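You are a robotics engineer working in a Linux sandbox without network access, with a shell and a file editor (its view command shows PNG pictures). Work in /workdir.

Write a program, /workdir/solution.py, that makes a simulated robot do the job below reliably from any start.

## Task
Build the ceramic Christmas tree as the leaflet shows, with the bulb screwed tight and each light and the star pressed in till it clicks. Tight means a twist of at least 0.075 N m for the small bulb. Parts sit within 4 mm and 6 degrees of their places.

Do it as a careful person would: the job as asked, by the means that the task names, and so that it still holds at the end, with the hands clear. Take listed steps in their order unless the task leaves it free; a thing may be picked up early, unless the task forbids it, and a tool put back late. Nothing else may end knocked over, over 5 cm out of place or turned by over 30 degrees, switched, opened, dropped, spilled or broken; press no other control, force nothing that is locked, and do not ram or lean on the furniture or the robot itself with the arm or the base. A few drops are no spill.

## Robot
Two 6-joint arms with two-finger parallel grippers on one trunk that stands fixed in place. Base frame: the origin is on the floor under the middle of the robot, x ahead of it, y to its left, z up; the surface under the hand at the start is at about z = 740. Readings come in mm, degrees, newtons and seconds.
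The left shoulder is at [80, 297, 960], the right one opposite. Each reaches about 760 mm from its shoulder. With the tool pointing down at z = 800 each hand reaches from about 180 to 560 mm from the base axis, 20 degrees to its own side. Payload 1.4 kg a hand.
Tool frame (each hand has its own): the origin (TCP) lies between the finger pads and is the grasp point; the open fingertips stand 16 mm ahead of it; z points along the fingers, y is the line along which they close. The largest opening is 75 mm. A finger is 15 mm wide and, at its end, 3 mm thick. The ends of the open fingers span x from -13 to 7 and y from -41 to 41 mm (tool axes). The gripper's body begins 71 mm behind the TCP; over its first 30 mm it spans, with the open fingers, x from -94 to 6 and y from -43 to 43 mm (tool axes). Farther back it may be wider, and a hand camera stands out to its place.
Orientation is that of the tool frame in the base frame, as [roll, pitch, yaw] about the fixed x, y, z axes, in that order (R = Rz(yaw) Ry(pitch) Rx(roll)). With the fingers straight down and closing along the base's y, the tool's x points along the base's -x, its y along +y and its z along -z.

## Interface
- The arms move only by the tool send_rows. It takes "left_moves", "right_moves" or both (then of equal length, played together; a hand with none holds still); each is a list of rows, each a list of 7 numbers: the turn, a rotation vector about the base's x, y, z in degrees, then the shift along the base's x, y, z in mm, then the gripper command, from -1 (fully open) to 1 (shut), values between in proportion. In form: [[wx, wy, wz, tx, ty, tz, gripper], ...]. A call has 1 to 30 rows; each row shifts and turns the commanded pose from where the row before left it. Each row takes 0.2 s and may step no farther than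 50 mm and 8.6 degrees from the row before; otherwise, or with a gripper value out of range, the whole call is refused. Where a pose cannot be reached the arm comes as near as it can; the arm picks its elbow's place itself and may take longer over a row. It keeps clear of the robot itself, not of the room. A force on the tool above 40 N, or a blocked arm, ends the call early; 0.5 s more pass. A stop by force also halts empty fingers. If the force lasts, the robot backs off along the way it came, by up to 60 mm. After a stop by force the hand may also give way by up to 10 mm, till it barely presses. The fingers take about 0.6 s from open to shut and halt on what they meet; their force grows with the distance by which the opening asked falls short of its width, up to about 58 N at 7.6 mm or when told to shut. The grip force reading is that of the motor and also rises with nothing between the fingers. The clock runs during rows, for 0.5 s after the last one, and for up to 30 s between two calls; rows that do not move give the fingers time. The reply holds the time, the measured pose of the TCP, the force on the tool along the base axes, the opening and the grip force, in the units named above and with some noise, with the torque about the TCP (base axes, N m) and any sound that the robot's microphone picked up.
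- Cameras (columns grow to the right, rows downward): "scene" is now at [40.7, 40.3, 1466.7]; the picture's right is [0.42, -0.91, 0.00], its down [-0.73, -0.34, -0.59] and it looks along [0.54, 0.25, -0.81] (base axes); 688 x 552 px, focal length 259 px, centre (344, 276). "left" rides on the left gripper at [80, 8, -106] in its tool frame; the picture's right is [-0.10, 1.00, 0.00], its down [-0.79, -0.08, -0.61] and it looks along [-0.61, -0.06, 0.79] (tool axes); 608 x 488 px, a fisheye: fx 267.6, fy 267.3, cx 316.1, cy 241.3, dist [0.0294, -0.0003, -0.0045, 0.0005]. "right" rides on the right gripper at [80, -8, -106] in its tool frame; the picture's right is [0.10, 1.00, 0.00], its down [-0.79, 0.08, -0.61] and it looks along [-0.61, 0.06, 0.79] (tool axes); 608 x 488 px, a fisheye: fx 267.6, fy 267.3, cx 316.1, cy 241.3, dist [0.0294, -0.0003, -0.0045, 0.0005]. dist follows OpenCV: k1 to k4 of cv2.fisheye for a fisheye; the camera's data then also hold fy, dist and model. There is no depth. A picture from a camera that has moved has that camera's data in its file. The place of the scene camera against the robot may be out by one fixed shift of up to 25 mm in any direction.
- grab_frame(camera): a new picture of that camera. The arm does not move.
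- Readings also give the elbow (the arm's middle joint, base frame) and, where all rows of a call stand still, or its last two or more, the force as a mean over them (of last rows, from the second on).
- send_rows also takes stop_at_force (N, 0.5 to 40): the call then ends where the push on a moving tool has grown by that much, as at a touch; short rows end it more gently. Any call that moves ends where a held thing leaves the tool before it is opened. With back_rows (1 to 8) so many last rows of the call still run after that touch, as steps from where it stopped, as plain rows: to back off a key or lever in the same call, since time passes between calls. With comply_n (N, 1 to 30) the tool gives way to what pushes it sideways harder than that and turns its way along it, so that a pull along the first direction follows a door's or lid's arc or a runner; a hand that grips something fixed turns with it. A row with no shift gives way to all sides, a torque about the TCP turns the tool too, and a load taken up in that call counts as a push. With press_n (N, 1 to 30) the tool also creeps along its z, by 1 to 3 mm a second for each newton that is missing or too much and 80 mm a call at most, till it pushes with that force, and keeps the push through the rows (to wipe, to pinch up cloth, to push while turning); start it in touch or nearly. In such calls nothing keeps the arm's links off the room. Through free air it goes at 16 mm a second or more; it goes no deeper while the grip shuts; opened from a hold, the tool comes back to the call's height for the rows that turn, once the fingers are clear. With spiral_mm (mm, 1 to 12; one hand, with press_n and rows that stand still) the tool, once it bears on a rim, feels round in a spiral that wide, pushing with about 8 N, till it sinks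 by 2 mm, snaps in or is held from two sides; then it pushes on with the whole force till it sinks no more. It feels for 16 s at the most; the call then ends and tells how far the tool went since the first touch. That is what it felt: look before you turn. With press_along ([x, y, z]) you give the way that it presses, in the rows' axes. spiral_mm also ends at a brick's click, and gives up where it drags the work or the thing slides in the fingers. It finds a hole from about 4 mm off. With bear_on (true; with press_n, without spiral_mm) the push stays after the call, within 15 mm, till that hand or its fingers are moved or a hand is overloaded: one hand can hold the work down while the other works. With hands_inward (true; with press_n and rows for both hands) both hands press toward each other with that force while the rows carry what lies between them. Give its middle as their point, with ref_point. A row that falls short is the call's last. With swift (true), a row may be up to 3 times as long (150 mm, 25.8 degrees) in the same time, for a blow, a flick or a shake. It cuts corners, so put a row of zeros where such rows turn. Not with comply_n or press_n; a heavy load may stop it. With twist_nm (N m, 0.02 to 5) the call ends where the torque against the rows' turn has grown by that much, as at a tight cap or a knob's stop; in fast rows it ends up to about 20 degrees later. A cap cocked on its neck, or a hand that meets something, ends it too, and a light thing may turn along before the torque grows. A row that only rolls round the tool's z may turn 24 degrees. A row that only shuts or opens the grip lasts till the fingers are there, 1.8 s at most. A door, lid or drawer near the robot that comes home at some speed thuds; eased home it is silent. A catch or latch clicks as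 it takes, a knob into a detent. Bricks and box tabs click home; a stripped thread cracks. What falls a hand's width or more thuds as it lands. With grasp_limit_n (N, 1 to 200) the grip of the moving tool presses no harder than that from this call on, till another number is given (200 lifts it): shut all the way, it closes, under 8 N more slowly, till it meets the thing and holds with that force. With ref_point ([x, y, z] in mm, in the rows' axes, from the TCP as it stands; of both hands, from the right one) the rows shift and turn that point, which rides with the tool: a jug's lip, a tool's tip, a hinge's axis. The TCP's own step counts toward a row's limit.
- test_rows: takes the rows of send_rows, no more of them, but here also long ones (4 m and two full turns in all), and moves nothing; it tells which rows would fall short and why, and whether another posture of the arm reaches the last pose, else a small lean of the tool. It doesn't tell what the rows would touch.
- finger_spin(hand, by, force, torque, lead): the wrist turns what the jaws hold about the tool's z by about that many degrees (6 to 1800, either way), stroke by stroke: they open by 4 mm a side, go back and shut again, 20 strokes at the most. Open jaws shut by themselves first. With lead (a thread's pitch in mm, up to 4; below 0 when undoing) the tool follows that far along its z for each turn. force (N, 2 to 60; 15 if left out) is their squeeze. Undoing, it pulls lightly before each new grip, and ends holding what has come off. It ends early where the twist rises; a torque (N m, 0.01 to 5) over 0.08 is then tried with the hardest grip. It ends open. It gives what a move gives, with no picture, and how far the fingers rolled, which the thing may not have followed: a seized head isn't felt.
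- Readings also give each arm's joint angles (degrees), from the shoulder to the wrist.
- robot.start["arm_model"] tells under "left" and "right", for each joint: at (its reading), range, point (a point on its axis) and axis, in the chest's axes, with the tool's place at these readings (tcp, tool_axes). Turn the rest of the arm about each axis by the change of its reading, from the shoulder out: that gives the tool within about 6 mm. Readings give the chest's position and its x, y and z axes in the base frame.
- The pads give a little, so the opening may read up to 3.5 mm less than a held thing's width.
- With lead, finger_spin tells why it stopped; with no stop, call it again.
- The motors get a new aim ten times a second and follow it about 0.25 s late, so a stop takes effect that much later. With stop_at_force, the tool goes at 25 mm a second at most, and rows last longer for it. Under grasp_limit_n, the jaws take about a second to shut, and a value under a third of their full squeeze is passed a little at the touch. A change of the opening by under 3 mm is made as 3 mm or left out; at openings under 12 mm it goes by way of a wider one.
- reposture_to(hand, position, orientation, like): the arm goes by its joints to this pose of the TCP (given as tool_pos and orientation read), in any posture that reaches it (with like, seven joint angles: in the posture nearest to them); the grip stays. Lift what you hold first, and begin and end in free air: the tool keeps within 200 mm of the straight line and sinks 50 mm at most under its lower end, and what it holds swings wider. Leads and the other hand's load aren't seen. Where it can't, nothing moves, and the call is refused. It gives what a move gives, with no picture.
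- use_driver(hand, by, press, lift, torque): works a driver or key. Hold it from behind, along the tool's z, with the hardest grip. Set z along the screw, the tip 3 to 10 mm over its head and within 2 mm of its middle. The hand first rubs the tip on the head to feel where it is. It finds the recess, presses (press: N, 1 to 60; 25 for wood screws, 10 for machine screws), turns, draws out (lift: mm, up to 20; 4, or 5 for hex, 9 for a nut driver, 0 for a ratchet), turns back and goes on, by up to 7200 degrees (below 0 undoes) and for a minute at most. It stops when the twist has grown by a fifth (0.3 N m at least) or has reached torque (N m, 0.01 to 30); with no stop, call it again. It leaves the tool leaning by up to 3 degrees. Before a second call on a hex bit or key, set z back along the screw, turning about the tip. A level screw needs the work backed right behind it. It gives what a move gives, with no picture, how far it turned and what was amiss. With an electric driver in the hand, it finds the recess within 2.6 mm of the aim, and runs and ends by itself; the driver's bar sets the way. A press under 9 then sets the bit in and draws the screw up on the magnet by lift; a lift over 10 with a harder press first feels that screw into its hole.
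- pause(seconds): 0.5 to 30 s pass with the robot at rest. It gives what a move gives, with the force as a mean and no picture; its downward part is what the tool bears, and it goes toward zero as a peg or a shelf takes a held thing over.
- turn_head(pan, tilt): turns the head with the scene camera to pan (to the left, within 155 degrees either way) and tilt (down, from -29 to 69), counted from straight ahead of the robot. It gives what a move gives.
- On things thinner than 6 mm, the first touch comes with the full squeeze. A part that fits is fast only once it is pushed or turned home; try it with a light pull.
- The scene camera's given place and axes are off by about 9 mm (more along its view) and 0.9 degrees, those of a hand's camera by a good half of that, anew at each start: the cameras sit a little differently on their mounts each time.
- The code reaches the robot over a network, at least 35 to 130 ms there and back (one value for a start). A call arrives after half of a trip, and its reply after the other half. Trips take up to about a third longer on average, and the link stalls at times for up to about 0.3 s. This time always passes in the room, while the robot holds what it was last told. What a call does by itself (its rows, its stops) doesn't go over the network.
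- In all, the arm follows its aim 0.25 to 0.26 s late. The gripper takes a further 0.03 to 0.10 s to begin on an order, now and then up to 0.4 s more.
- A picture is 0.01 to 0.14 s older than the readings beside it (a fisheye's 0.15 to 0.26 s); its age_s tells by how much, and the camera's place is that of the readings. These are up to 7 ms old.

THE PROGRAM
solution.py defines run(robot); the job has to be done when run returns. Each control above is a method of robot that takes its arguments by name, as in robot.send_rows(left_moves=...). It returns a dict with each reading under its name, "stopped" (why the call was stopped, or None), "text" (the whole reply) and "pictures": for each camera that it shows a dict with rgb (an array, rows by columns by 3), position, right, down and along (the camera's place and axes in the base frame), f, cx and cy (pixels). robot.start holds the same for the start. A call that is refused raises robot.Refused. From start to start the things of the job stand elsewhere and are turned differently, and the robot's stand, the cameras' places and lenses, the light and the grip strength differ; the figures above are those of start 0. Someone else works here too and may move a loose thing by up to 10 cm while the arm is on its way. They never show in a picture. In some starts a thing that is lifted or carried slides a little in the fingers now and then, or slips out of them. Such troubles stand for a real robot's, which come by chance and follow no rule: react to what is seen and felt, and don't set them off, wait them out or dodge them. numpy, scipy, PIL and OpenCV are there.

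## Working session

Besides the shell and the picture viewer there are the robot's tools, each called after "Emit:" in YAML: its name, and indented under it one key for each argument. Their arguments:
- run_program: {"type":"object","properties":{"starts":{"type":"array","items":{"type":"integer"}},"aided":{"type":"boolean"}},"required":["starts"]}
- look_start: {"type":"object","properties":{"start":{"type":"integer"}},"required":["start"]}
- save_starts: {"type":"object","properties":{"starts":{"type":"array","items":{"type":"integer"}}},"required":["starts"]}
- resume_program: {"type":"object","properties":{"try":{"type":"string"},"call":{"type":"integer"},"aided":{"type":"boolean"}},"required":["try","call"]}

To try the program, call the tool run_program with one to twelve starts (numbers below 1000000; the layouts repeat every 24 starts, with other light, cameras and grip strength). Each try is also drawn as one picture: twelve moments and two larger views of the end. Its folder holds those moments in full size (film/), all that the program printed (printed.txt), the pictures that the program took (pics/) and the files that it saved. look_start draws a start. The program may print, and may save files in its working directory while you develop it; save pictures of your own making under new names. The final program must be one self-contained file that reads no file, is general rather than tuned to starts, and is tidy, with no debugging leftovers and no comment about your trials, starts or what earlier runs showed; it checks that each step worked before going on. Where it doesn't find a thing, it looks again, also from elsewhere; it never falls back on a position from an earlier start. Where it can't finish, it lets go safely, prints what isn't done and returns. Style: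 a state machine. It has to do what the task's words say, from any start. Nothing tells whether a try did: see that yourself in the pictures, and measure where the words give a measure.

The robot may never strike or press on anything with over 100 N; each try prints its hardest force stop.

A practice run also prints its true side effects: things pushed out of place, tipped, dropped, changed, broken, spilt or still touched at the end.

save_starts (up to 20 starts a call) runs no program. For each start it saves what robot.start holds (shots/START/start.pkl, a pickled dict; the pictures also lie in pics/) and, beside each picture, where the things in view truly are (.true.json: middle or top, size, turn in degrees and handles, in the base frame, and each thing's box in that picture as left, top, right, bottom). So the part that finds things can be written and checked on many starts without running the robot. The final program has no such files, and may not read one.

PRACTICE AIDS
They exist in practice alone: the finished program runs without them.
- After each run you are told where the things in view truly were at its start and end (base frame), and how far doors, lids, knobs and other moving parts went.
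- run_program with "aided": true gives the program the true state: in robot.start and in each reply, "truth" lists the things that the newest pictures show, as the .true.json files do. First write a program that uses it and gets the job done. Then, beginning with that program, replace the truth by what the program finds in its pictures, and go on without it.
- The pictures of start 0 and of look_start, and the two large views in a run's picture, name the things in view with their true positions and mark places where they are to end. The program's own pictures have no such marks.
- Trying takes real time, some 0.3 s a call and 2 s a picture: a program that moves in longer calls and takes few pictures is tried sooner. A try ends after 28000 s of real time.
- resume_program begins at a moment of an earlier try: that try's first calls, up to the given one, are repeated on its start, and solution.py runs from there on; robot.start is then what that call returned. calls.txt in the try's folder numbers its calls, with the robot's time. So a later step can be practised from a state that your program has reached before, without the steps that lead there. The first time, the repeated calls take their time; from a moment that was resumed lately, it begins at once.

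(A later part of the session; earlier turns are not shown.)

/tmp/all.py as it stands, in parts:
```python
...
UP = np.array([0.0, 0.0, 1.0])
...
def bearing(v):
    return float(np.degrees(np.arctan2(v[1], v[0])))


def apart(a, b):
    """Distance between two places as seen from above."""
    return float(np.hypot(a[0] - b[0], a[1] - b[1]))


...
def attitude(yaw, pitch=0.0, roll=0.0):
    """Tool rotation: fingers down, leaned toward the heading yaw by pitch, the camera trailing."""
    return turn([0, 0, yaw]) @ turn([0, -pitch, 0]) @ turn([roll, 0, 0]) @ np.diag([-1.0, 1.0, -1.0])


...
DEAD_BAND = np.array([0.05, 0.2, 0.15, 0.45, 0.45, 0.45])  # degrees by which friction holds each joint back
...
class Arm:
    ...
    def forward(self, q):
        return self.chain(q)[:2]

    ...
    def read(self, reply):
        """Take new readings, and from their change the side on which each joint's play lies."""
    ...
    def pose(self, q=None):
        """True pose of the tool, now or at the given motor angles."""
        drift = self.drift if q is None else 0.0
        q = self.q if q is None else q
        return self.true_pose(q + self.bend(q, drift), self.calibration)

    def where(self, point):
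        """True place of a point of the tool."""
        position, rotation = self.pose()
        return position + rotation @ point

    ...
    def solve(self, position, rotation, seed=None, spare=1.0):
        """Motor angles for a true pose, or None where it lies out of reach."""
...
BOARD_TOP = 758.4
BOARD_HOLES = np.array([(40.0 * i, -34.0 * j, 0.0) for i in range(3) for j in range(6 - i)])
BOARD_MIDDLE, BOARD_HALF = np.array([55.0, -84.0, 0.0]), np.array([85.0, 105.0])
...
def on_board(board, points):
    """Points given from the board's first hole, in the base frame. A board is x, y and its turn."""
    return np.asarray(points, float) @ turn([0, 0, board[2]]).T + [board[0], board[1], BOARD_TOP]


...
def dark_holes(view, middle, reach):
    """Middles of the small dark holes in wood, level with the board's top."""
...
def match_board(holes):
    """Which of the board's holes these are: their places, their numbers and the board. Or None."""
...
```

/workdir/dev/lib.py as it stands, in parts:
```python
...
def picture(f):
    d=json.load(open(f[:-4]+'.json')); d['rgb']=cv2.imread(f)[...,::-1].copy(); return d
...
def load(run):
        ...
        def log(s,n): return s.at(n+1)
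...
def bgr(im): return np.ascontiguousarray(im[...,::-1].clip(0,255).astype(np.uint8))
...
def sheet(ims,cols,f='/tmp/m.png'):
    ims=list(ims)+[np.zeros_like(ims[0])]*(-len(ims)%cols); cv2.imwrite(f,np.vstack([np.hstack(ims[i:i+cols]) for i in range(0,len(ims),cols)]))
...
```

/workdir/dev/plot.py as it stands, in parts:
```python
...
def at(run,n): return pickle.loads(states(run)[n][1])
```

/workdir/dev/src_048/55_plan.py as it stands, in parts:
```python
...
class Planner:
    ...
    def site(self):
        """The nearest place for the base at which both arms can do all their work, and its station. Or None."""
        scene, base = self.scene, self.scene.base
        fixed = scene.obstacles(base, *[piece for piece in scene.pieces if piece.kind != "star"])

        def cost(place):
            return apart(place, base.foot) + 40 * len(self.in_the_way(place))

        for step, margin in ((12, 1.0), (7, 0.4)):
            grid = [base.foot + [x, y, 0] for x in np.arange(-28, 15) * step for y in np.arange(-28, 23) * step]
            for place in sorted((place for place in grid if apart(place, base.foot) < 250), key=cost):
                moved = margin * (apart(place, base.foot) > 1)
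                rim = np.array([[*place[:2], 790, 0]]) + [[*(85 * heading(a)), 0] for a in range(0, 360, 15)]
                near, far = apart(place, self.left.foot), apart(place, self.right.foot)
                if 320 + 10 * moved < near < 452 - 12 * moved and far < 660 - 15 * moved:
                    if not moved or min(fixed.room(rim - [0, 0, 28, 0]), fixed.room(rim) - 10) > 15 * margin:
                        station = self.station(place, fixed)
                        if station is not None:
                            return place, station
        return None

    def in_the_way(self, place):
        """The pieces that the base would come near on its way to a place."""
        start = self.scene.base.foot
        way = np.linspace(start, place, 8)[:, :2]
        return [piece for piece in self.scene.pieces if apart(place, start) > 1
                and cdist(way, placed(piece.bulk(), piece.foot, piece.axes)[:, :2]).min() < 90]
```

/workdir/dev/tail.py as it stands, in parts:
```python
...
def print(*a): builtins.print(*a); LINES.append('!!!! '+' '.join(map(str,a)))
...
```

View /tmp/m.png

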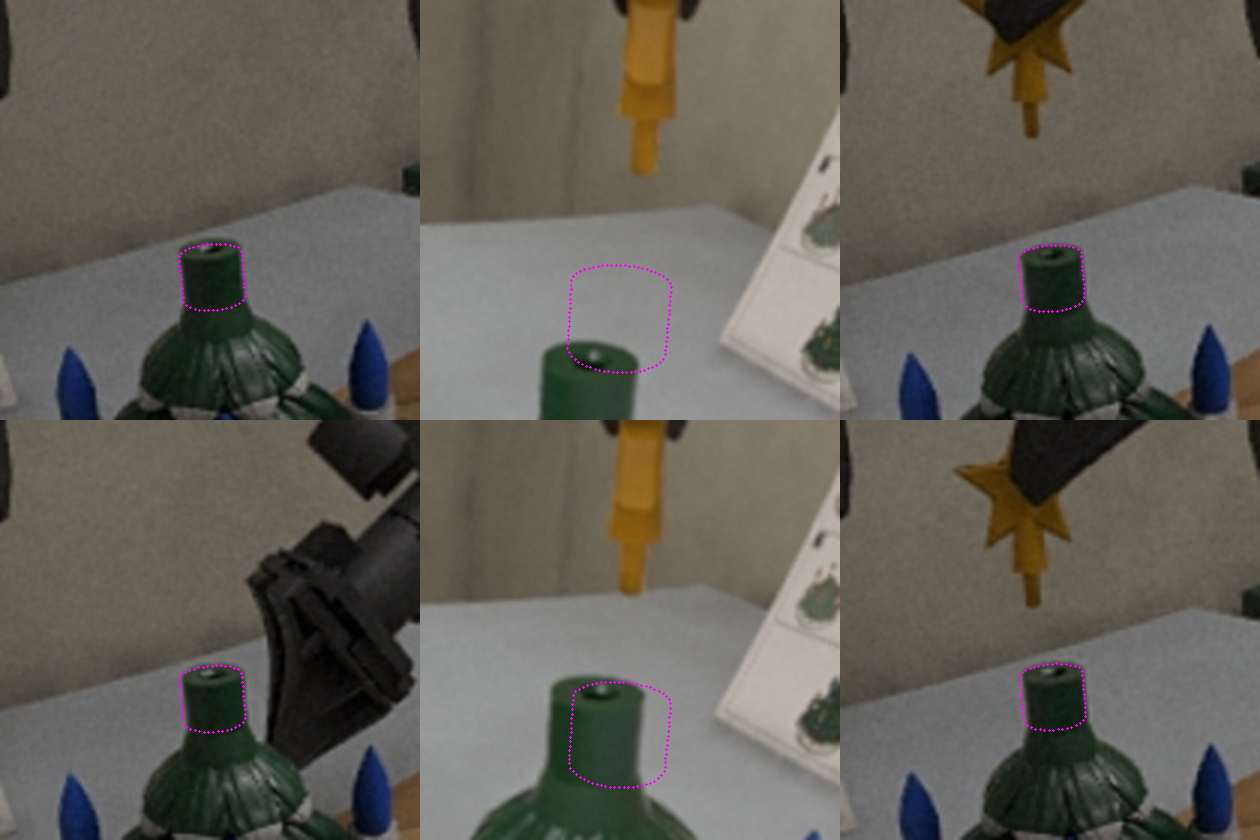

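```bash
cd /workdir/dev; cat > t.py <<'E'
from plot import *
b,V,S=load('048_start214')
ims=[]
for n in (1128,1129,1200,1201):
    v=V.at(n); p=picture(v.f); print(n,v.f[-16:],{k:np.round(p[k],3).tolist() for k in p if k in('position','along','age_s')}, v.e['cal'][:6]); ims.append(np.ascontiguousarray(bgr(v.rgb)[::-1,::-1]))
sheet(ims,2)
E
python3 t.py; sed -n '1124,1129p;1194,1202p' ../runs/048_start214/calls.txt | cut -c1-200; grep -n "TEXT" ../runs/048_start214/log.txt | tail -8 | cut -c1-250
```

```text
1128 s/1192_right.png {'position': [362.7, 110.4, 1027.8], 'along': [0.484, 0.874, 0.041], 'age_s': 0.232} [ 0.9  -0.14  0.47 -1.44 -2.07  3.89]
1129 cs/1193_left.png {'position': [235.9, 360.2, 1051.9], 'along': [0.811, -0.586, -0.001], 'age_s': 0.211} [-1.12  0.16  0.64  2.83 -0.1  -1.47]
1200 s/1265_right.png {'position': [366.1, 112.3, 1028.4], 'along': [0.484, 0.874, 0.052], 'age_s': 0.233} [ 0.9  -0.14  0.47 -1.44 -2.07  3.89]
1201 cs/1266_left.png {'position': [236.6, 359.6, 1053.4], 'along': [0.812, -0.583, -0.0], 'age_s': 0.211} [-1.12  0.16  0.64  2.83 -0.1  -1.47]
1124 2200.3 s send_rows
1125 2200.4 s grab_frame
1126 2204.3 s send_rows
1127 2204.4 s grab_frame
1128 2204.5 s grab_frame
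1129 2206.2 s send_rows
1194 2320.4 s send_rows
1195 2321.2 s send_rows
1196 2322.2 s send_rows
1197 2322.3 s grab_frame
1198 2328.7 s send_rows
1199 2328.9 s grab_frame
1200 2329.0 s grab_frame
1201 2330.7 s send_rows
1202 2339.3 s send_rows
503: 669    TEXT heard: snap
538: 713    TEXT heard: snap
569: 752    TEXT heard: snap
605: 796    TEXT heard: snap
677: 896    TEXT heard: snap
713: 940    TEXT heard: snap
784:1046    TEXT heard: snap
830:1103    TEXT heard: snap
```

View /tmp/m.png

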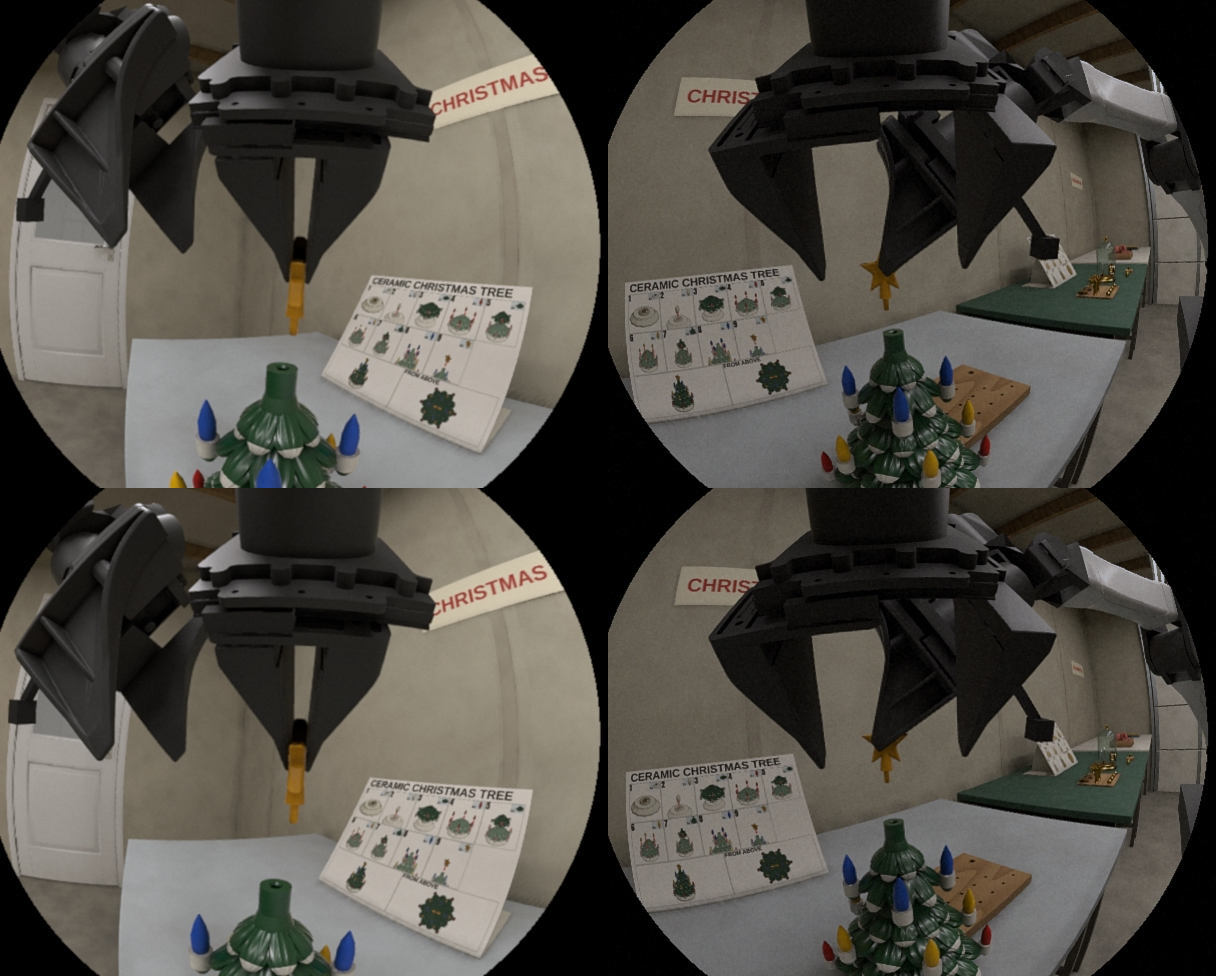

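```bash
cd /workdir/dev; cat src/25_view.py | sed -n 1,94p; grep -n "def " src/40_calibrate.py src/50_find.py src/27_outline.py
```

```text
# ---------------------------------------------------------------- pictures

class View:
    """One picture of a hand's fisheye camera, with the pose it was taken from."""

    def __init__(self, picture, arm):
        self.arm, self.rgb = arm, np.asarray(picture["rgb"], np.float32)
        self.focal = np.array([picture["f"], picture["fy"]], float)
        self.centre = np.array([picture["cx"], picture["cy"]], float)
        self.dist = np.array(picture["dist"], float)
        q = arm.inverse(arm.forward(arm.q)[0], picture_axes(picture) @ arm.lens_axes.T, arm.q)[0]
        self.bent = q + arm.bend(q, arm.drift) - YIELD * arm.effort()
        self.place()
        if arm.gains is None:
            arm.gains = white_balance(self)
        self.rgb = self.rgb * arm.gains

    def place(self, calibration=None):
        """Work out where tool and camera truly stood."""
        calibration = self.arm.calibration if calibration is None else calibration
        self.tool_at, self.tool_axes = self.arm.true_pose(self.bent, calibration)
        at, axes = self.arm.mount(calibration)
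        self.at, self.axes = self.tool_at + self.tool_axes @ at, self.tool_axes @ axes

    def stretch(self, angle):
        k, square = self.dist, angle * angle
        return 1 + square * (k[0] + square * (k[1] + square * (k[2] + square * k[3])))

    def project(self, points):
        local = (np.asarray(points, float) - self.at) @ self.axes
        radius = np.hypot(local[..., 0], local[..., 1])
        angle = np.minimum(np.arctan2(radius, local[..., 2]), 1.6)
        scale = angle * self.stretch(angle) / np.maximum(radius, 1e-9)
        return local[..., :2] * scale[..., None] * self.focal + self.centre

    def rays(self, pixels):
        flat = (np.asarray(pixels, float) - self.centre) / self.focal
        radius = np.linalg.norm(flat, axis=-1)
        angle = radius
        for _ in range(5):
            angle = radius / self.stretch(angle)
        scale = np.sin(angle) / np.maximum(radius, 1e-9)
        return np.concatenate([flat * scale[..., None], np.cos(angle)[..., None]], -1) @ self.axes.T

    def on_level(self, pixels, z):
        rays = self.rays(pixels)
        return self.at + rays * ((z - self.at[2]) / np.minimum(rays[..., 2], -1e-3))[..., None]

    def sample(self, points):
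        """Colours seen at an array (rows by columns) of points."""
        pixels = self.project(points).astype(np.float32)
        return cv2.remap(self.rgb, pixels[..., 0], pixels[..., 1], cv2.INTER_LINEAR)

    def plan(self, middle, reach, step):
        """The level through middle as seen from above, and the point under each of its pixels."""
        span = np.arange(-reach, reach + step / 2, step)
        points = np.stack([*np.meshgrid(span, span, indexing="ij"), np.zeros((len(span),) * 2)], -1) + middle
        return self.sample(points), points


def white_balance(view):
    """Gains that make the table a neutral grey."""
    patch = view.plan(np.array([480.0, 130.0, TABLE]), 180, 5)[0].reshape(-1, 3)
    level = patch.mean(1)
    grey = patch[(level > 90) & (level < 245) & (np.ptp(patch, axis=1) < 0.3 * level)]
    white = np.median(grey, 0) if len(grey) > 100 else np.ones(3)
    return (white.mean() / white).astype(np.float32)


def disc(radius, step, inner=0.0, sector=None):
    """Averaging kernel over a disc, a ring or a sixth of a ring."""
    half = int(np.ceil(radius / step))
    x, y = np.mgrid[-half:half + 1, -half:half + 1] * step
    r = np.hypot(x, y)
    weight = np.clip((radius - r) / step + 0.5, 0, 1) * np.clip((r - inner) / step + 0.5 + (inner == 0), 0, 1)
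    if sector is not None:
        weight = weight * (np.abs(wrap(np.degrees(np.arctan2(y, x)) - 60 * sector)) <= 30)
    return (weight / weight.sum()).astype(np.float32)


def peaks(score, points, least, apart):
    """Places of a map's local maxima, to a fraction of a pixel, strongest first."""
    top = (score >= cv2.dilate(score, np.ones((apart, apart), np.uint8))) & (score > least)
    top[:1], top[-1:], top[:, :1], top[:, -1:] = False, False, False, False
    found = []
    for i, j in sorted(zip(*np.nonzero(top)), key=lambda ij: -score[ij]):
        place = points[i, j].copy()
        for a, b in ((1, 0), (0, 1)):
            low, mid, high = score[i - a, j - b], score[i, j], score[i + a, j + b]
            place += (points[i + a, j + b] - points[i, j]) * 0.5 * (high - low) / max(2 * mid - low - high, 1e-6)
        found.append(place)
    return np.array(found).reshape(-1, 3)
src/40_calibrate.py:8:def wooden(rgb):
src/40_calibrate.py:13:def rough_board(view):
src/40_calibrate.py:21:def dark_holes(view, middle, reach):
src/40_calibrate.py:31:def match_board(holes):
src/40_calibrate.py:61:def fingertips(views):
src/40_calibrate.py:76:def viewpoints(arm, target, count):
src/40_calibrate.py:97:    def __init__(self, arms, views, middle):
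src/40_calibrate.py:114:    def use_holes(self, views, within, more=()):
src/40_calibrate.py:125:    def use_lights(self, views, groups):
src/40_calibrate.py:138:    def adjust(self, views):
src/40_calibrate.py:139:        def residual(x):
src/50_find.py:8:def coloured(rgb, colour):
src/50_find.py:19:def patches(view, colour):
src/50_find.py:28:def within_sight(view, scene, place):
src/50_find.py:35:def refine(view, piece, reach, swing):
src/50_find.py:49:def best_fit(view, guesses, reach, swing):
src/50_find.py:56:def covered(view, piece):
src/50_find.py:61:def loose_patches(view, scene, colour, others=()):
src/50_find.py:72:def spread(points):
src/50_find.py:78:def halves(points):
src/50_find.py:85:def laid_on(points, colour, level):
src/50_find.py:91:def lights_in(view, scene, colours=COLOURS):
src/50_find.py:107:def glassy(view, bulb):
src/50_find.py:113:def bulbs_in(view, scene):
src/50_find.py:133:def stars_in(view, scene):
src/50_find.py:146:def gather(sightings):
src/50_find.py:161:def solid(views, colour, level):
src/50_find.py:175:def discs(views, colour, level, leaflet=None):
src/50_find.py:190:def find_leaflet(views):
src/50_find.py:206:def open_sockets(view, middle, reach):
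src/50_find.py:220:def fit_tier(view, tier, reach):
src/50_find.py:245:    def residual(x):
src/50_find.py:254:def fit_base(view, base, reach):
src/50_find.py:264:def pieces_in(view, scene, kind):
src/50_find.py:270:def find_again(view, scene, thing):
src/50_find.py:291:def find_neighbours(view, scene, piece):
src/50_find.py:303:def find_board(views, board):
src/50_find.py:311:def follow_board(view, scene):
src/50_find.py:321:def nearest(views, thing):
src/50_find.py:325:def find_base(views, base, leaflet):
src/50_find.py:335:def find_tiers(views, scene):
src/50_find.py:352:def find_pieces(views, scene):
src/50_find.py:366:def take_stock(scene, views):
src/27_outline.py:5:def lathe(*profiles):
src/27_outline.py:11:def star_point(angle):
src/27_outline.py:27:def tint(rgb, colour):
src/27_outline.py:45:def outline(view, shape, origin, axes=np.eye(3)):
src/27_outline.py:67:def fit_edges(view, colour, points, normals, moves, rounds=4):
src/27_outline.py:95:def sight(view, colour, shape, origin, reach, axes=np.eye(3), bare=np.inf):
src/27_outline.py:107:def sight_held(view, piece, origin, axes, hinge):
src/27_outline.py:118:def sight_end(view, piece, origin, axes, reaches):
src/27_outline.py:127:def crossing(first, a, second, b):
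```

```bash
cd /workdir/dev; sed -n 1,110p src/40_calibrate.py
```

```text
# ---------------------------------------------------------------- calibration

FINGERTIPS = np.array([[5.5, -39.0, 16.0], [5.5, 39.0, 16.0]])


def wooden(rgb):
    red, green, blue = np.moveaxis(rgb, -1, 0)
    return (red > 1.4 * blue) & (red < 3.6 * blue) & (red > 1.08 * green) & (red < 1.7 * green)


def rough_board(view):
    """Middle of the largest stretch of wood on the table, or None."""
    rgb, points = view.plan(np.array([500.0, -20.0, BOARD_TOP]), 340, 4)
    _, labels, stats, _ = cv2.connectedComponentsWithStats(wooden(rgb).astype(np.uint8))
    areas = stats[1:, cv2.CC_STAT_AREA] * 16
    return points[labels == 1 + areas.argmax()].mean(0) if areas.max(initial=0) > 12000 else None


def dark_holes(view, middle, reach):
    """Middles of the small dark holes in wood, level with the board's top."""
    rgb, points = view.plan(np.r_[middle[:2], BOARD_TOP], reach, 1.0)
    ring = np.array([cv2.filter2D(rgb, -1, disc(8.0, 1.0, 5.0, k)) for k in range(6)]) + 1
    red = ring[..., 0]
    wood = wooden(ring).all(0) & (red.min(0) > 0.72 * red.max(0))
    score = 1 - cv2.filter2D(rgb[..., 0], -1, disc(2.8, 1.0)) / red.mean(0)
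    return peaks(np.where(cv2.dilate(wood.astype(np.uint8), np.ones((3, 3))) > 0, score, 0), points, 0.22, 11)


def match_board(holes):
    """Which of the board's holes these are: their places, their numbers and the board. Or None."""
    best, flat = None, holes[:, :2] @ [1, 1j]
    grid = BOARD_HOLES[:, :2] @ [1, 1j]
    for a in flat:
        for b in flat:
            scale = (b - a) / (grid[2] - grid[0])
            if not 0.82 < abs(scale) < 1.2 or abs(np.angle(scale, deg=True)) > 60:
                continue
            for origin in grid[[0, 1, 6, 7, 11]]:
                local = (flat - a) / scale + origin
                for limit in (11, 7, 3):
                    distance = np.abs(local[:, None] - grid)
                    number, near = distance.argmin(1), distance.min(1) < limit
                    if near.sum() < 10:
                        break
                    terms = np.c_[flat.real, flat.imag, np.ones(len(flat))]
                    local = terms @ np.linalg.lstsq(terms[near], grid[number[near]], rcond=None)[0]
                else:
                    if best is None or near.sum() > best[0].sum():
                        best = near, number
    if best is None:
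        return None
    near, number = best
    seen, known = flat[near], grid[number[near]]
    angle = np.angle(np.sum((seen - seen.mean()) * np.conj(known - known.mean())))
    origin = seen.mean() - known.mean() * np.exp(1j * angle)
    return holes[near], number[near], np.array([origin.real, origin.imag, np.degrees(angle)])


def fingertips(views):
    """Pixels of the two open fingers' ends: what stays dark in all the views. Or None."""
    top, left = 160, 200
    bright = np.sort([view.rgb.max(2)[top:300, left:440] for view in views], 0)[-2]
    bright = cv2.resize(bright, None, fx=4, fy=4, interpolation=cv2.INTER_CUBIC)
    dark = bright < (np.percentile(bright, 5) + np.median(bright)) / 2
    _, labels, stats, _ = cv2.connectedComponentsWithStats(dark.astype(np.uint8))
    tips = []
    for label in 1 + np.argsort(-stats[1:, cv2.CC_STAT_AREA])[:2]:
        rows, columns = np.nonzero(labels[:stats[label, cv2.CC_STAT_TOP] + 8] == label)
        tips.append([(columns.mean() - 1.5) / 4 + left, (rows.mean() - 1.5) / 4 + top])
    tips = np.array(sorted(tips))
    return tips if len(tips) == 2 and 115 < tips[1, 0] - tips[0, 0] < 175 else None


def viewpoints(arm, target, count):
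    """Motor angles, as unlike each other as may be, from which the camera sees the target."""
    random, found = np.random.default_rng(0), []
    for _ in range(250):
        yaw = bearing(target - arm.foot) + random.uniform(-85, 85)
        rotation = attitude(yaw, random.uniform(-15, 50), random.uniform(-25, 25))
        camera = target - unit(rotation @ [-0.22, 0, 1]) * random.uniform(200, 300)
        position = camera - rotation @ arm.mount()[0]
        if min(position[2], camera[2]) > 885 and position[0] < 540:
            q = arm.solve(position, rotation, spare=3)
            if q is not None and q[3] > -50:
                found.append(q)
    chosen = found[:1]
    while len(chosen) < min(count, len(found)):
        chosen.append(max(found, key=lambda q: min(np.linalg.norm((q - c) * [2, 1, 1, 1, 1, 0.5]) for c in chosen)))
    return sorted(chosen, key=lambda q: q[0])


class Calibration:
    """Fits the arms, their cameras and the board to all the holes, lights and fingertips that pictures show."""

    def __init__(self, arms, views, middle):
        self.arms, self.board, self.marks, self.sightings, self.tips = arms, None, np.zeros((0, 3)), [], []
        for view in views:
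            match = match_board(dark_holes(view, middle[view.arm], 190))
            if match is not None:
                self.sightings.append((view, view.project(match[0]), match[1]))
                self.board = match[2]
        if any(sum(view.arm is arm for view, _, _ in self.sightings) < 3 for arm in arms):
            raise Trouble("the board's holes are not seen well enough")
        self.adjust(views)
        self.use_holes(views, 4)
        for arm in arms:
            own = [view for view in views if view.arm is arm]
            self.tips += [(own[0], pixels) for pixels in [fingertips(own)] if pixels is not None]
```

```bash
cd /workdir/dev; cat > t.py <<'E'
from plot import *
b,V,S=load('048_start214')
bb=at('048_start214',1109); B=bb.scene.board; mid=on_board(B,BOARD_MIDDLE)
for e in V.entries:
    if e['arm']=='right' and (985<e['n']<1030 or e['n']>1110):
        v=V.at(e['n']); 
        if v.axes[2,2]>-0.3: continue
        h=dark_holes(v,mid,190); m=match_board(h) if len(h)>9 else None
        if m is None: continue
        K=on_board(B,BOARD_HOLES[m[1]]); d=m[0]-K
        sc=np.sqrt(((m[0]-m[0].mean(0))**2).sum()/((K-K.mean(0))**2).sum())
        print(e['n'],e['state'],v.bent.round(0),'shift',d.mean(0)[:2],'dz %.1f'%((1-sc)*(v.at[2]-BOARD_TOP)))
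E
python3 t.py
```

```text
1007 survey [27. 34. 72. 50. 91. -3.] shift [-3.79 -2.59] dz 0.5
1009 survey [ 1. 19. 94. 43. 92. -3.] shift [-2.64  1.93] dz -2.3
1164 survey [45. 28. 75. 68. 90. -4.] shift [-2.1   0.52] dz 0.5
1168 survey [ 5. 35. 69. 51. 92. -3.] shift [40.12  8.31] dz -3.6
1191 star [24. 55. 63. 61. 74. 92.] shift [-0.41  1.88] dz 0.2
1217 survey [55. 35. 64. 72. 91. -4.] shift [-2.52  0.74] dz 0.8
1219 survey [35. 37. 75. 35. 91. -3.] shift [-1.42  0.56] dz 0.5
1221 survey [13. 28. 82. 47. 92. -3.] shift [-1.23  4.11] dz -1.4
1244 star [23. 56. 61. 62. 74. 90.] shift [-0.88  2.  ] dz 0.4
```

```bash
cd /workdir/dev; cat > t.py <<'E'
from plot import *
b=at('048_start214',1200); a=b.right
print('q',a.q,'aim',a.aim,'pose',a.pose()[0], 'aimpose',a.pose(a.aim)[0], 'end',a.where(a.held_at), a.force)
b,V,S=load('048_start214')
print(V.at(1191).bent, V.at(1200).bent)
E
python3 t.py; ls ../runs/048_start214; ls ../runs/048_start214/film | head -20; sed -n 1,60p mock.py
```

```text
q [55.06 57.98 21.08 45.77 89.78 -3.86] aim [55.23 57.76 21.99 45.88 90.38 -3.35] pose [ 412.13  238.96 1027.23] aimpose [ 410.46  238.13 1023.06] end [414.94 243.78 983.62] [-0.8 -2.  -0.6]
[24.34 54.81 63.4  60.51 74.18 92.42] [54.99 56.16 26.08 43.24 89.67 -3.78]
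calls.txt
film
film.png
log.pkl
log.txt
pics
printed.txt
solution.py
00_0s.png
01_58s.png
02_125s.png
03_224s.png
04_360s.png
05_565s.png
06_889s.png
07_1098s.png
08_1356s.png
09_1672s.png
10_2061s.png
11_2489s.png
# whole job against a kinematic mock: python3 mock.py LAYOUT... [flat|edge]
import lib,time,traceback
from plot import *
SC=pickle.load(open('/workdir/dev/scenes.pkl','rb')); G=lib.__dict__; M={}
def send(s,arm,aims,still,**o):
    M['calls']+=1+len(aims)//30; M['rows']+=len(aims)+still
    o=s.other(arm); ob=o.body(o.q)
    for q in aims[::2]+aims[-1:]:
        d=between_arms(arm.body(q),ob)
        if d<M['arm'][0]: M['arm']=(round(d),M['state'],arm.name)
    if isinstance(arm.held,Piece) and len(aims)>6:
        P=np.array([arm.pose(q)[0] for q in aims]); M.setdefault('carry',[]).append((arm.held.kind,arm.name,M['state'],len(aims),round(P[:,2].max()),round(P[:,2].mean()),round(P[-1,2]),round(P[:,0].min())))
    if aims: arm.aim=np.array(aims[-1]); arm.q=arm.aim-arm.torques(arm.aim,arm.weight*UP)/STIFFNESS
Rig.send=send
def jaws(s,arm,gap,force=200):
    M['calls']+=1; arm.gap=gap if gap else M.pop('w',0); return arm.gap
Rig.jaws=jaws
def drive(s,arm,*a): M['calls']+=1; s.clicked=True
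Rig.drive=drive; Rig.press=drive
def look(s,a): M['calls']+=1; return 1
Rig.look=look
Rig.call=lambda s,c,**k: dict(stopped='twist',text='')
Rig.pin=lambda s,a:None
_take=Hands.take
def take(s,t,g,**k): M['w']=4.5 if g.slide==-14 else t.width; return _take(s,t,g,**k)
Hands.take=take
_screw=Hands.screw
def screw(s,t): M['w']=21; return _screw(s,t)
Hands.screw=screw
_rake=Hands.rake
def rake(s,p,st): _rake(s,p,st); p.foot=p.foot+st.pull/2
Hands.rake=rake
Guide.offset=lambda s:s.near_mouth-s.rig.right.where(s.rig.right.held_at); Guide.depth=lambda s:5; Hands.check_hang=lambda s:None
G['find_neighbours']=G['follow_board']=lambda *a:None; G['find_again']=lambda *a:True; G['sight']=lambda v,c,sh,o,*a:(o,1.0); G['open_sockets']=lambda v,m,r:[m]; G['take_stock']=lambda *a:None
def mock(n,mode=None):
    sc,L,R=copy.deepcopy(SC[n]); b=Builder.__new__(Builder); b.scene=sc; b.left,b.right=L,R; b.planner=Planner(sc,L,R)
    b.rig=Rig.__new__(Rig); b.rig.scene=sc; b.rig.left,b.rig.right=b.rig.arms=(L,R); b.rig.clicked=False; b.hands=Hands(b.rig,sc)
    for a in (L,R): a.lag={1:np.zeros(6),-1:np.zeros(6)}; a.force=np.zeros(3); a.aim=a.q.copy()
    b.site=b.station=None; b.parts=b.steps=b.surveys=b.trims=b.turns=b.stops=0; b.troubles=[]; b.ready=False
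    if mode=='crept': sc.board_was=sc.board+[40,0,0]; mode=None
    M.update(calls=0,rows=0,arm=(999,)); state='choose'; t0=time.time()
    while state and len(b.troubles)<4:
        if state=='star' and mode:
            s=sc.loose('star')[0]; l=Piece.laid('star',np.array([330,100,0]) if mode=='flat' else on_board(sc.board,[30,-90,0]),37*n,TABLE if mode=='flat' else BOARD_TOP,mode=='edge'); s.foot,s.axes=l.foot,l.axes; mode=None
        M['state']=state; state=b.step(state)
    print(n,'%.0fs'%(time.time()-t0),state,M['calls'],M['rows'],M['arm'],flush=True)
    C=M.pop('carry',[]); print('   carries',len(C),'rows',sum(c[3] for c in C),'rows>880',sum(c[3] for c in C if c[5]>880),'mean peak',round(np.mean([c[4] for c in C])),'high:',[c for c in C if c[4]>max(c[6]+25,895) or c[7]<225],flush=True)
if __name__=='__main__':
    for n in sys.argv[1:]:
        try: mock(int(n.split(':')[0]),(n.split(':')+[None])[1])
        except Exception: traceback.print_exc()
```

```bash
cd /workdir/dev; cat > t.py <<'E'
from plot import *
b=at('048_start214',1200); a=b.right
p,R=a.forward(a.q); print('cam by reading',p+R@a.lens_at,(R@a.lens_axes)[:,2].round(3).tolist())
p,R=a.forward(a.aim); print('cam by aim',p+R@a.lens_at,(R@a.lens_axes)[:,2].round(3).tolist())
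b,V,S=load('048_start214'); d=picture(V.at(1200).f); print(d['position'],d['along'])
# elbow angles at star hover over all runs
for st in range(212,224):
    b,V,S=load(f'048_start{st}'); E=[e for e in V.entries if e['arm']=='right']
    f=lambda s:[round(e['bent'][2]) for e in E if e['state']==s and e['bent'][0]>35 and abs(e['bent'][5])<40]
    print(st,'far',round(apart(b.scene.base.foot,b.right.foot)),'near',round(apart(b.scene.base.foot,b.left.foot)),'bulb',min(f('set_bulb'),default=0),'light',min(f('light'),default=0),'star',f('star'))
E
python3 t.py
```

```text
cam by reading [ 367.17  111.79 1026.68] [0.484, 0.874, 0.044]
cam by aim [ 364.44  111.31 1024.28] [0.494, 0.869, 0.03]
[366.1, 112.3, 1028.4] [0.4836, 0.8738, 0.0519]
212 far 635 near 403 bulb 85 light 97 star [43, 48, 47, 49, 51]
213 far 582 near 441 bulb 100 light 112 star [71, 74, 73, 74, 74, 76]
214 far 648 near 357 bulb 77 light 83 star [25, 39, 36, 40, 42, 47, 26]
215 far 597 near 443 bulb 98 light 107 star [65, 67, 65, 66, 67]
216 far 640 near 373 bulb 79 light 96 star [39, 46, 46, 50]
217 far 644 near 413 bulb 72 light 94 star [33, 40, 42, 44, 45, 40, 39, 42]
218 far 647 near 438 bulb 77 light 93 star [33, 41, 38, 41, 44, 37, 38, 37, 38, 39, 39, 37, 41]
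219 far 613 near 456 bulb 90 light 103 star [58, 62, 60, 60, 63]
220 far 639 near 341 bulb 78 light 94 star [42, 48, 50]
221 far 636 near 399 bulb 84 light 96 star [45, 52, 47, 52]
222 far 646 near 424 bulb 78 light 94 star [37, 43, 43, 47]
223 far 605 near 420 bulb 92 light 106 star [64, 68, 70]
```

```bash
cd /workdir/dev; cat > t.py <<'E'
from plot import *
import inspect,time
SC=pickle.load(open('/workdir/dev/scenes.pkl','rb'))
src=open('src/55_plan.py').read()
old='far < 660 - 15 * moved'
out={}
for name,new in (('old',old),('new','far < (665 - 40 * moved if moved else 642)')):
    g=dict(globals()); exec(src.replace(old,new),g)
    for n in range(24):
        sc,L,R=copy.deepcopy(SC[n]); P=g['Planner'](sc,L,R); t0=time.time(); c=P.site()
        out.setdefault(n,[]).append('none' if c is None else 'move %3d far %d near %d way %d st %4d %.0fs'%(apart(c[0],sc.base.foot),apart(c[0],R.foot),apart(c[0],L.foot),len(P.in_the_way(c[0])),c[1]-bearing(R.foot-c[0]),time.time()-t0))
for n in out: print(n,' | '.join(out[n]))
E
python3 t.py
```

```text
0 move  49 far 641 near 378 way 1 st    0 1s | move  84 far 621 near 343 way 1 st    0 1s
1 move  49 far 639 near 399 way 1 st    0 1s | move  64 far 623 near 390 way 2 st    0 1s
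2 move 122 far 642 near 432 way 3 st    0 1s | move 157 far 619 near 397 way 4 st    0 1s
3 move   0 far 607 near 447 way 0 st  -10 1s | move   0 far 607 near 447 way 0 st  -10 1s
4 move 136 far 639 near 337 way 1 st    0 1s | move 134 far 642 near 336 way 1 st    0 4s
5 move   0 far 628 near 394 way 0 st    0 1s | move   0 far 628 near 394 way 0 st    0 1s
6 move  50 far 642 near 399 way 2 st    0 1s | move  84 far 608 near 382 way 2 st    0 1s
7 move   0 far 606 near 420 way 0 st    0 1s | move   0 far 606 near 420 way 0 st    0 1s
8 move 107 far 640 near 438 way 3 st  -10 1s | move 120 far 589 near 431 way 3 st  -10 1s
9 move  37 far 571 near 438 way 0 st  -10 1s | move  37 far 571 near 438 way 0 st  -10 1s
10 move   0 far 601 near 352 way 0 st    0 1s | move   0 far 601 near 352 way 0 st    0 1s
11 move   0 far 558 near 392 way 0 st  -10 1s | move   0 far 558 near 392 way 0 st  -10 1s
12 move  64 far 633 near 429 way 2 st    0 1s | move  69 far 624 near 433 way 3 st    0 1s
13 move 107 far 641 near 421 way 2 st    0 1s | move 129 far 624 near 357 way 2 st    0 1s
14 move   0 far 645 near 383 way 0 st    0 1s | move  26 far 621 near 363 way 0 st    0 1s
15 move  64 far 633 near 437 way 3 st    0 1s | move  72 far 607 near 433 way 3 st    0 1s
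16 move   0 far 639 near 400 way 0 st    0 1s | move   0 far 639 near 400 way 0 st    0 1s
17 move  86 far 639 near 340 way 2 st    0 1s | move  74 far 645 near 364 way 2 st    0 4s
18 move   0 far 596 near 432 way 0 st  -10 1s | move   0 far 596 near 432 way 0 st  -10 1s
19 move  37 far 591 near 438 way 0 st  -10 1s | move  37 far 591 near 438 way 0 st  -10 1s
20 move   0 far 626 near 396 way 0 st    0 1s | move   0 far 626 near 396 way 0 st    0 1s
21 move  50 far 582 near 439 way 0 st  -10 1s | move  50 far 582 near 439 way 0 st  -10 1s
22 move 166 far 636 near 334 way 5 st    0 1s | move 155 far 639 near 353 way 4 st    0 4s
23 move  43 far 612 near 438 way 0 st    0 1s | move  43 far 612 near 438 way 0 st    0 1s
```

```bash
cd /workdir/dev; cat > t.py <<'E'
from plot import *
import re
rows=[]
for d in sorted(glob.glob('/workdir/runs/04[78]_*')):
    S=pickle.load(open(d+'/log.pkl','rb'))['states']; L=open(d+'/log.txt').read().split('\n'); b=None; pinned=0
    for i,l in enumerate(L):
        m=re.match(r' *(\d+) == (\w+)',l)
        if m:
            n=int(m[1]); st=m[2]; b=None
            if st=='recover': pinned=1
            if st in('light','star') and n in S: b=pickle.loads(S[n][1]); first=True
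        m=re.match(r' *\d+  take (\w+).*\] right (-?\d+) (-?\d+)',l)
        if m: g=(int(m[2]),int(m[3]))
        m=re.match(r' *\d+   descend r at \[(.*?)\] err \[(.*?)\] F \[(.*?)\]',l)
        if m and b is not None and first:
            first=False; p,e,F=[np.array(x.split(),float) for x in m.groups()]; a=b.right; R=attitude(*g); q=a.solve(p,R); q2=a.solve(p+15*UP,R)
            if q is None or q2 is None: continue
            side=np.where(q-q2<-0.5*DEAD_BAND,-1,1); dl=np.where(side>0,a.lag[1]-DEAD_BAND,a.lag[-1]+DEAD_BAND)
            rows.append([*(a.pose(q+dl)[0]-a.pose(q)[0]),*e,F[2],pinned]); pinned=0
R=np.array(rows); print(len(R))
for name,k in(('all',R[:,7]==0),('after pin',R[:,7]==1)):
    k=k&(R[:,6]<3)
    for j in range(3):
        x,y=R[k,j],R[k,3+j]; print(name,k.sum(),'xyz'[j],'effect mean %.2f sd %.2f | err mean %.2f sd %.2f | without mean %.2f sd %.2f | slope %.2f'%(x.mean(),x.std(),y.mean(),y.std(),(y-x).mean(),(y-x).std(),np.polyfit(x,y,1)[0]))
E
python3 t.py
```

```text
384
all 183 x effect mean 1.16 sd 1.03 | err mean 0.57 sd 1.23 | without mean -0.59 sd 1.56 | slope 0.06
all 183 y effect mean 0.48 sd 1.12 | err mean 0.10 sd 1.03 | without mean -0.38 sd 1.26 | slope 0.29
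all 183 z effect mean -0.30 sd 1.19 | err mean 0.17 sd 0.76 | without mean 0.48 sd 1.29 | slope 0.11
after pin 18 x effect mean 0.87 sd 1.29 | err mean 0.53 sd 1.34 | without mean -0.34 sd 0.91 | slope 0.79
after pin 18 y effect mean 0.14 sd 0.87 | err mean -0.40 sd 0.94 | without mean -0.54 sd 0.51 | slope 0.92
after pin 18 z effect mean -0.47 sd 2.31 | err mean -0.48 sd 2.48 | without mean -0.01 sd 0.75 | slope 1.02
```

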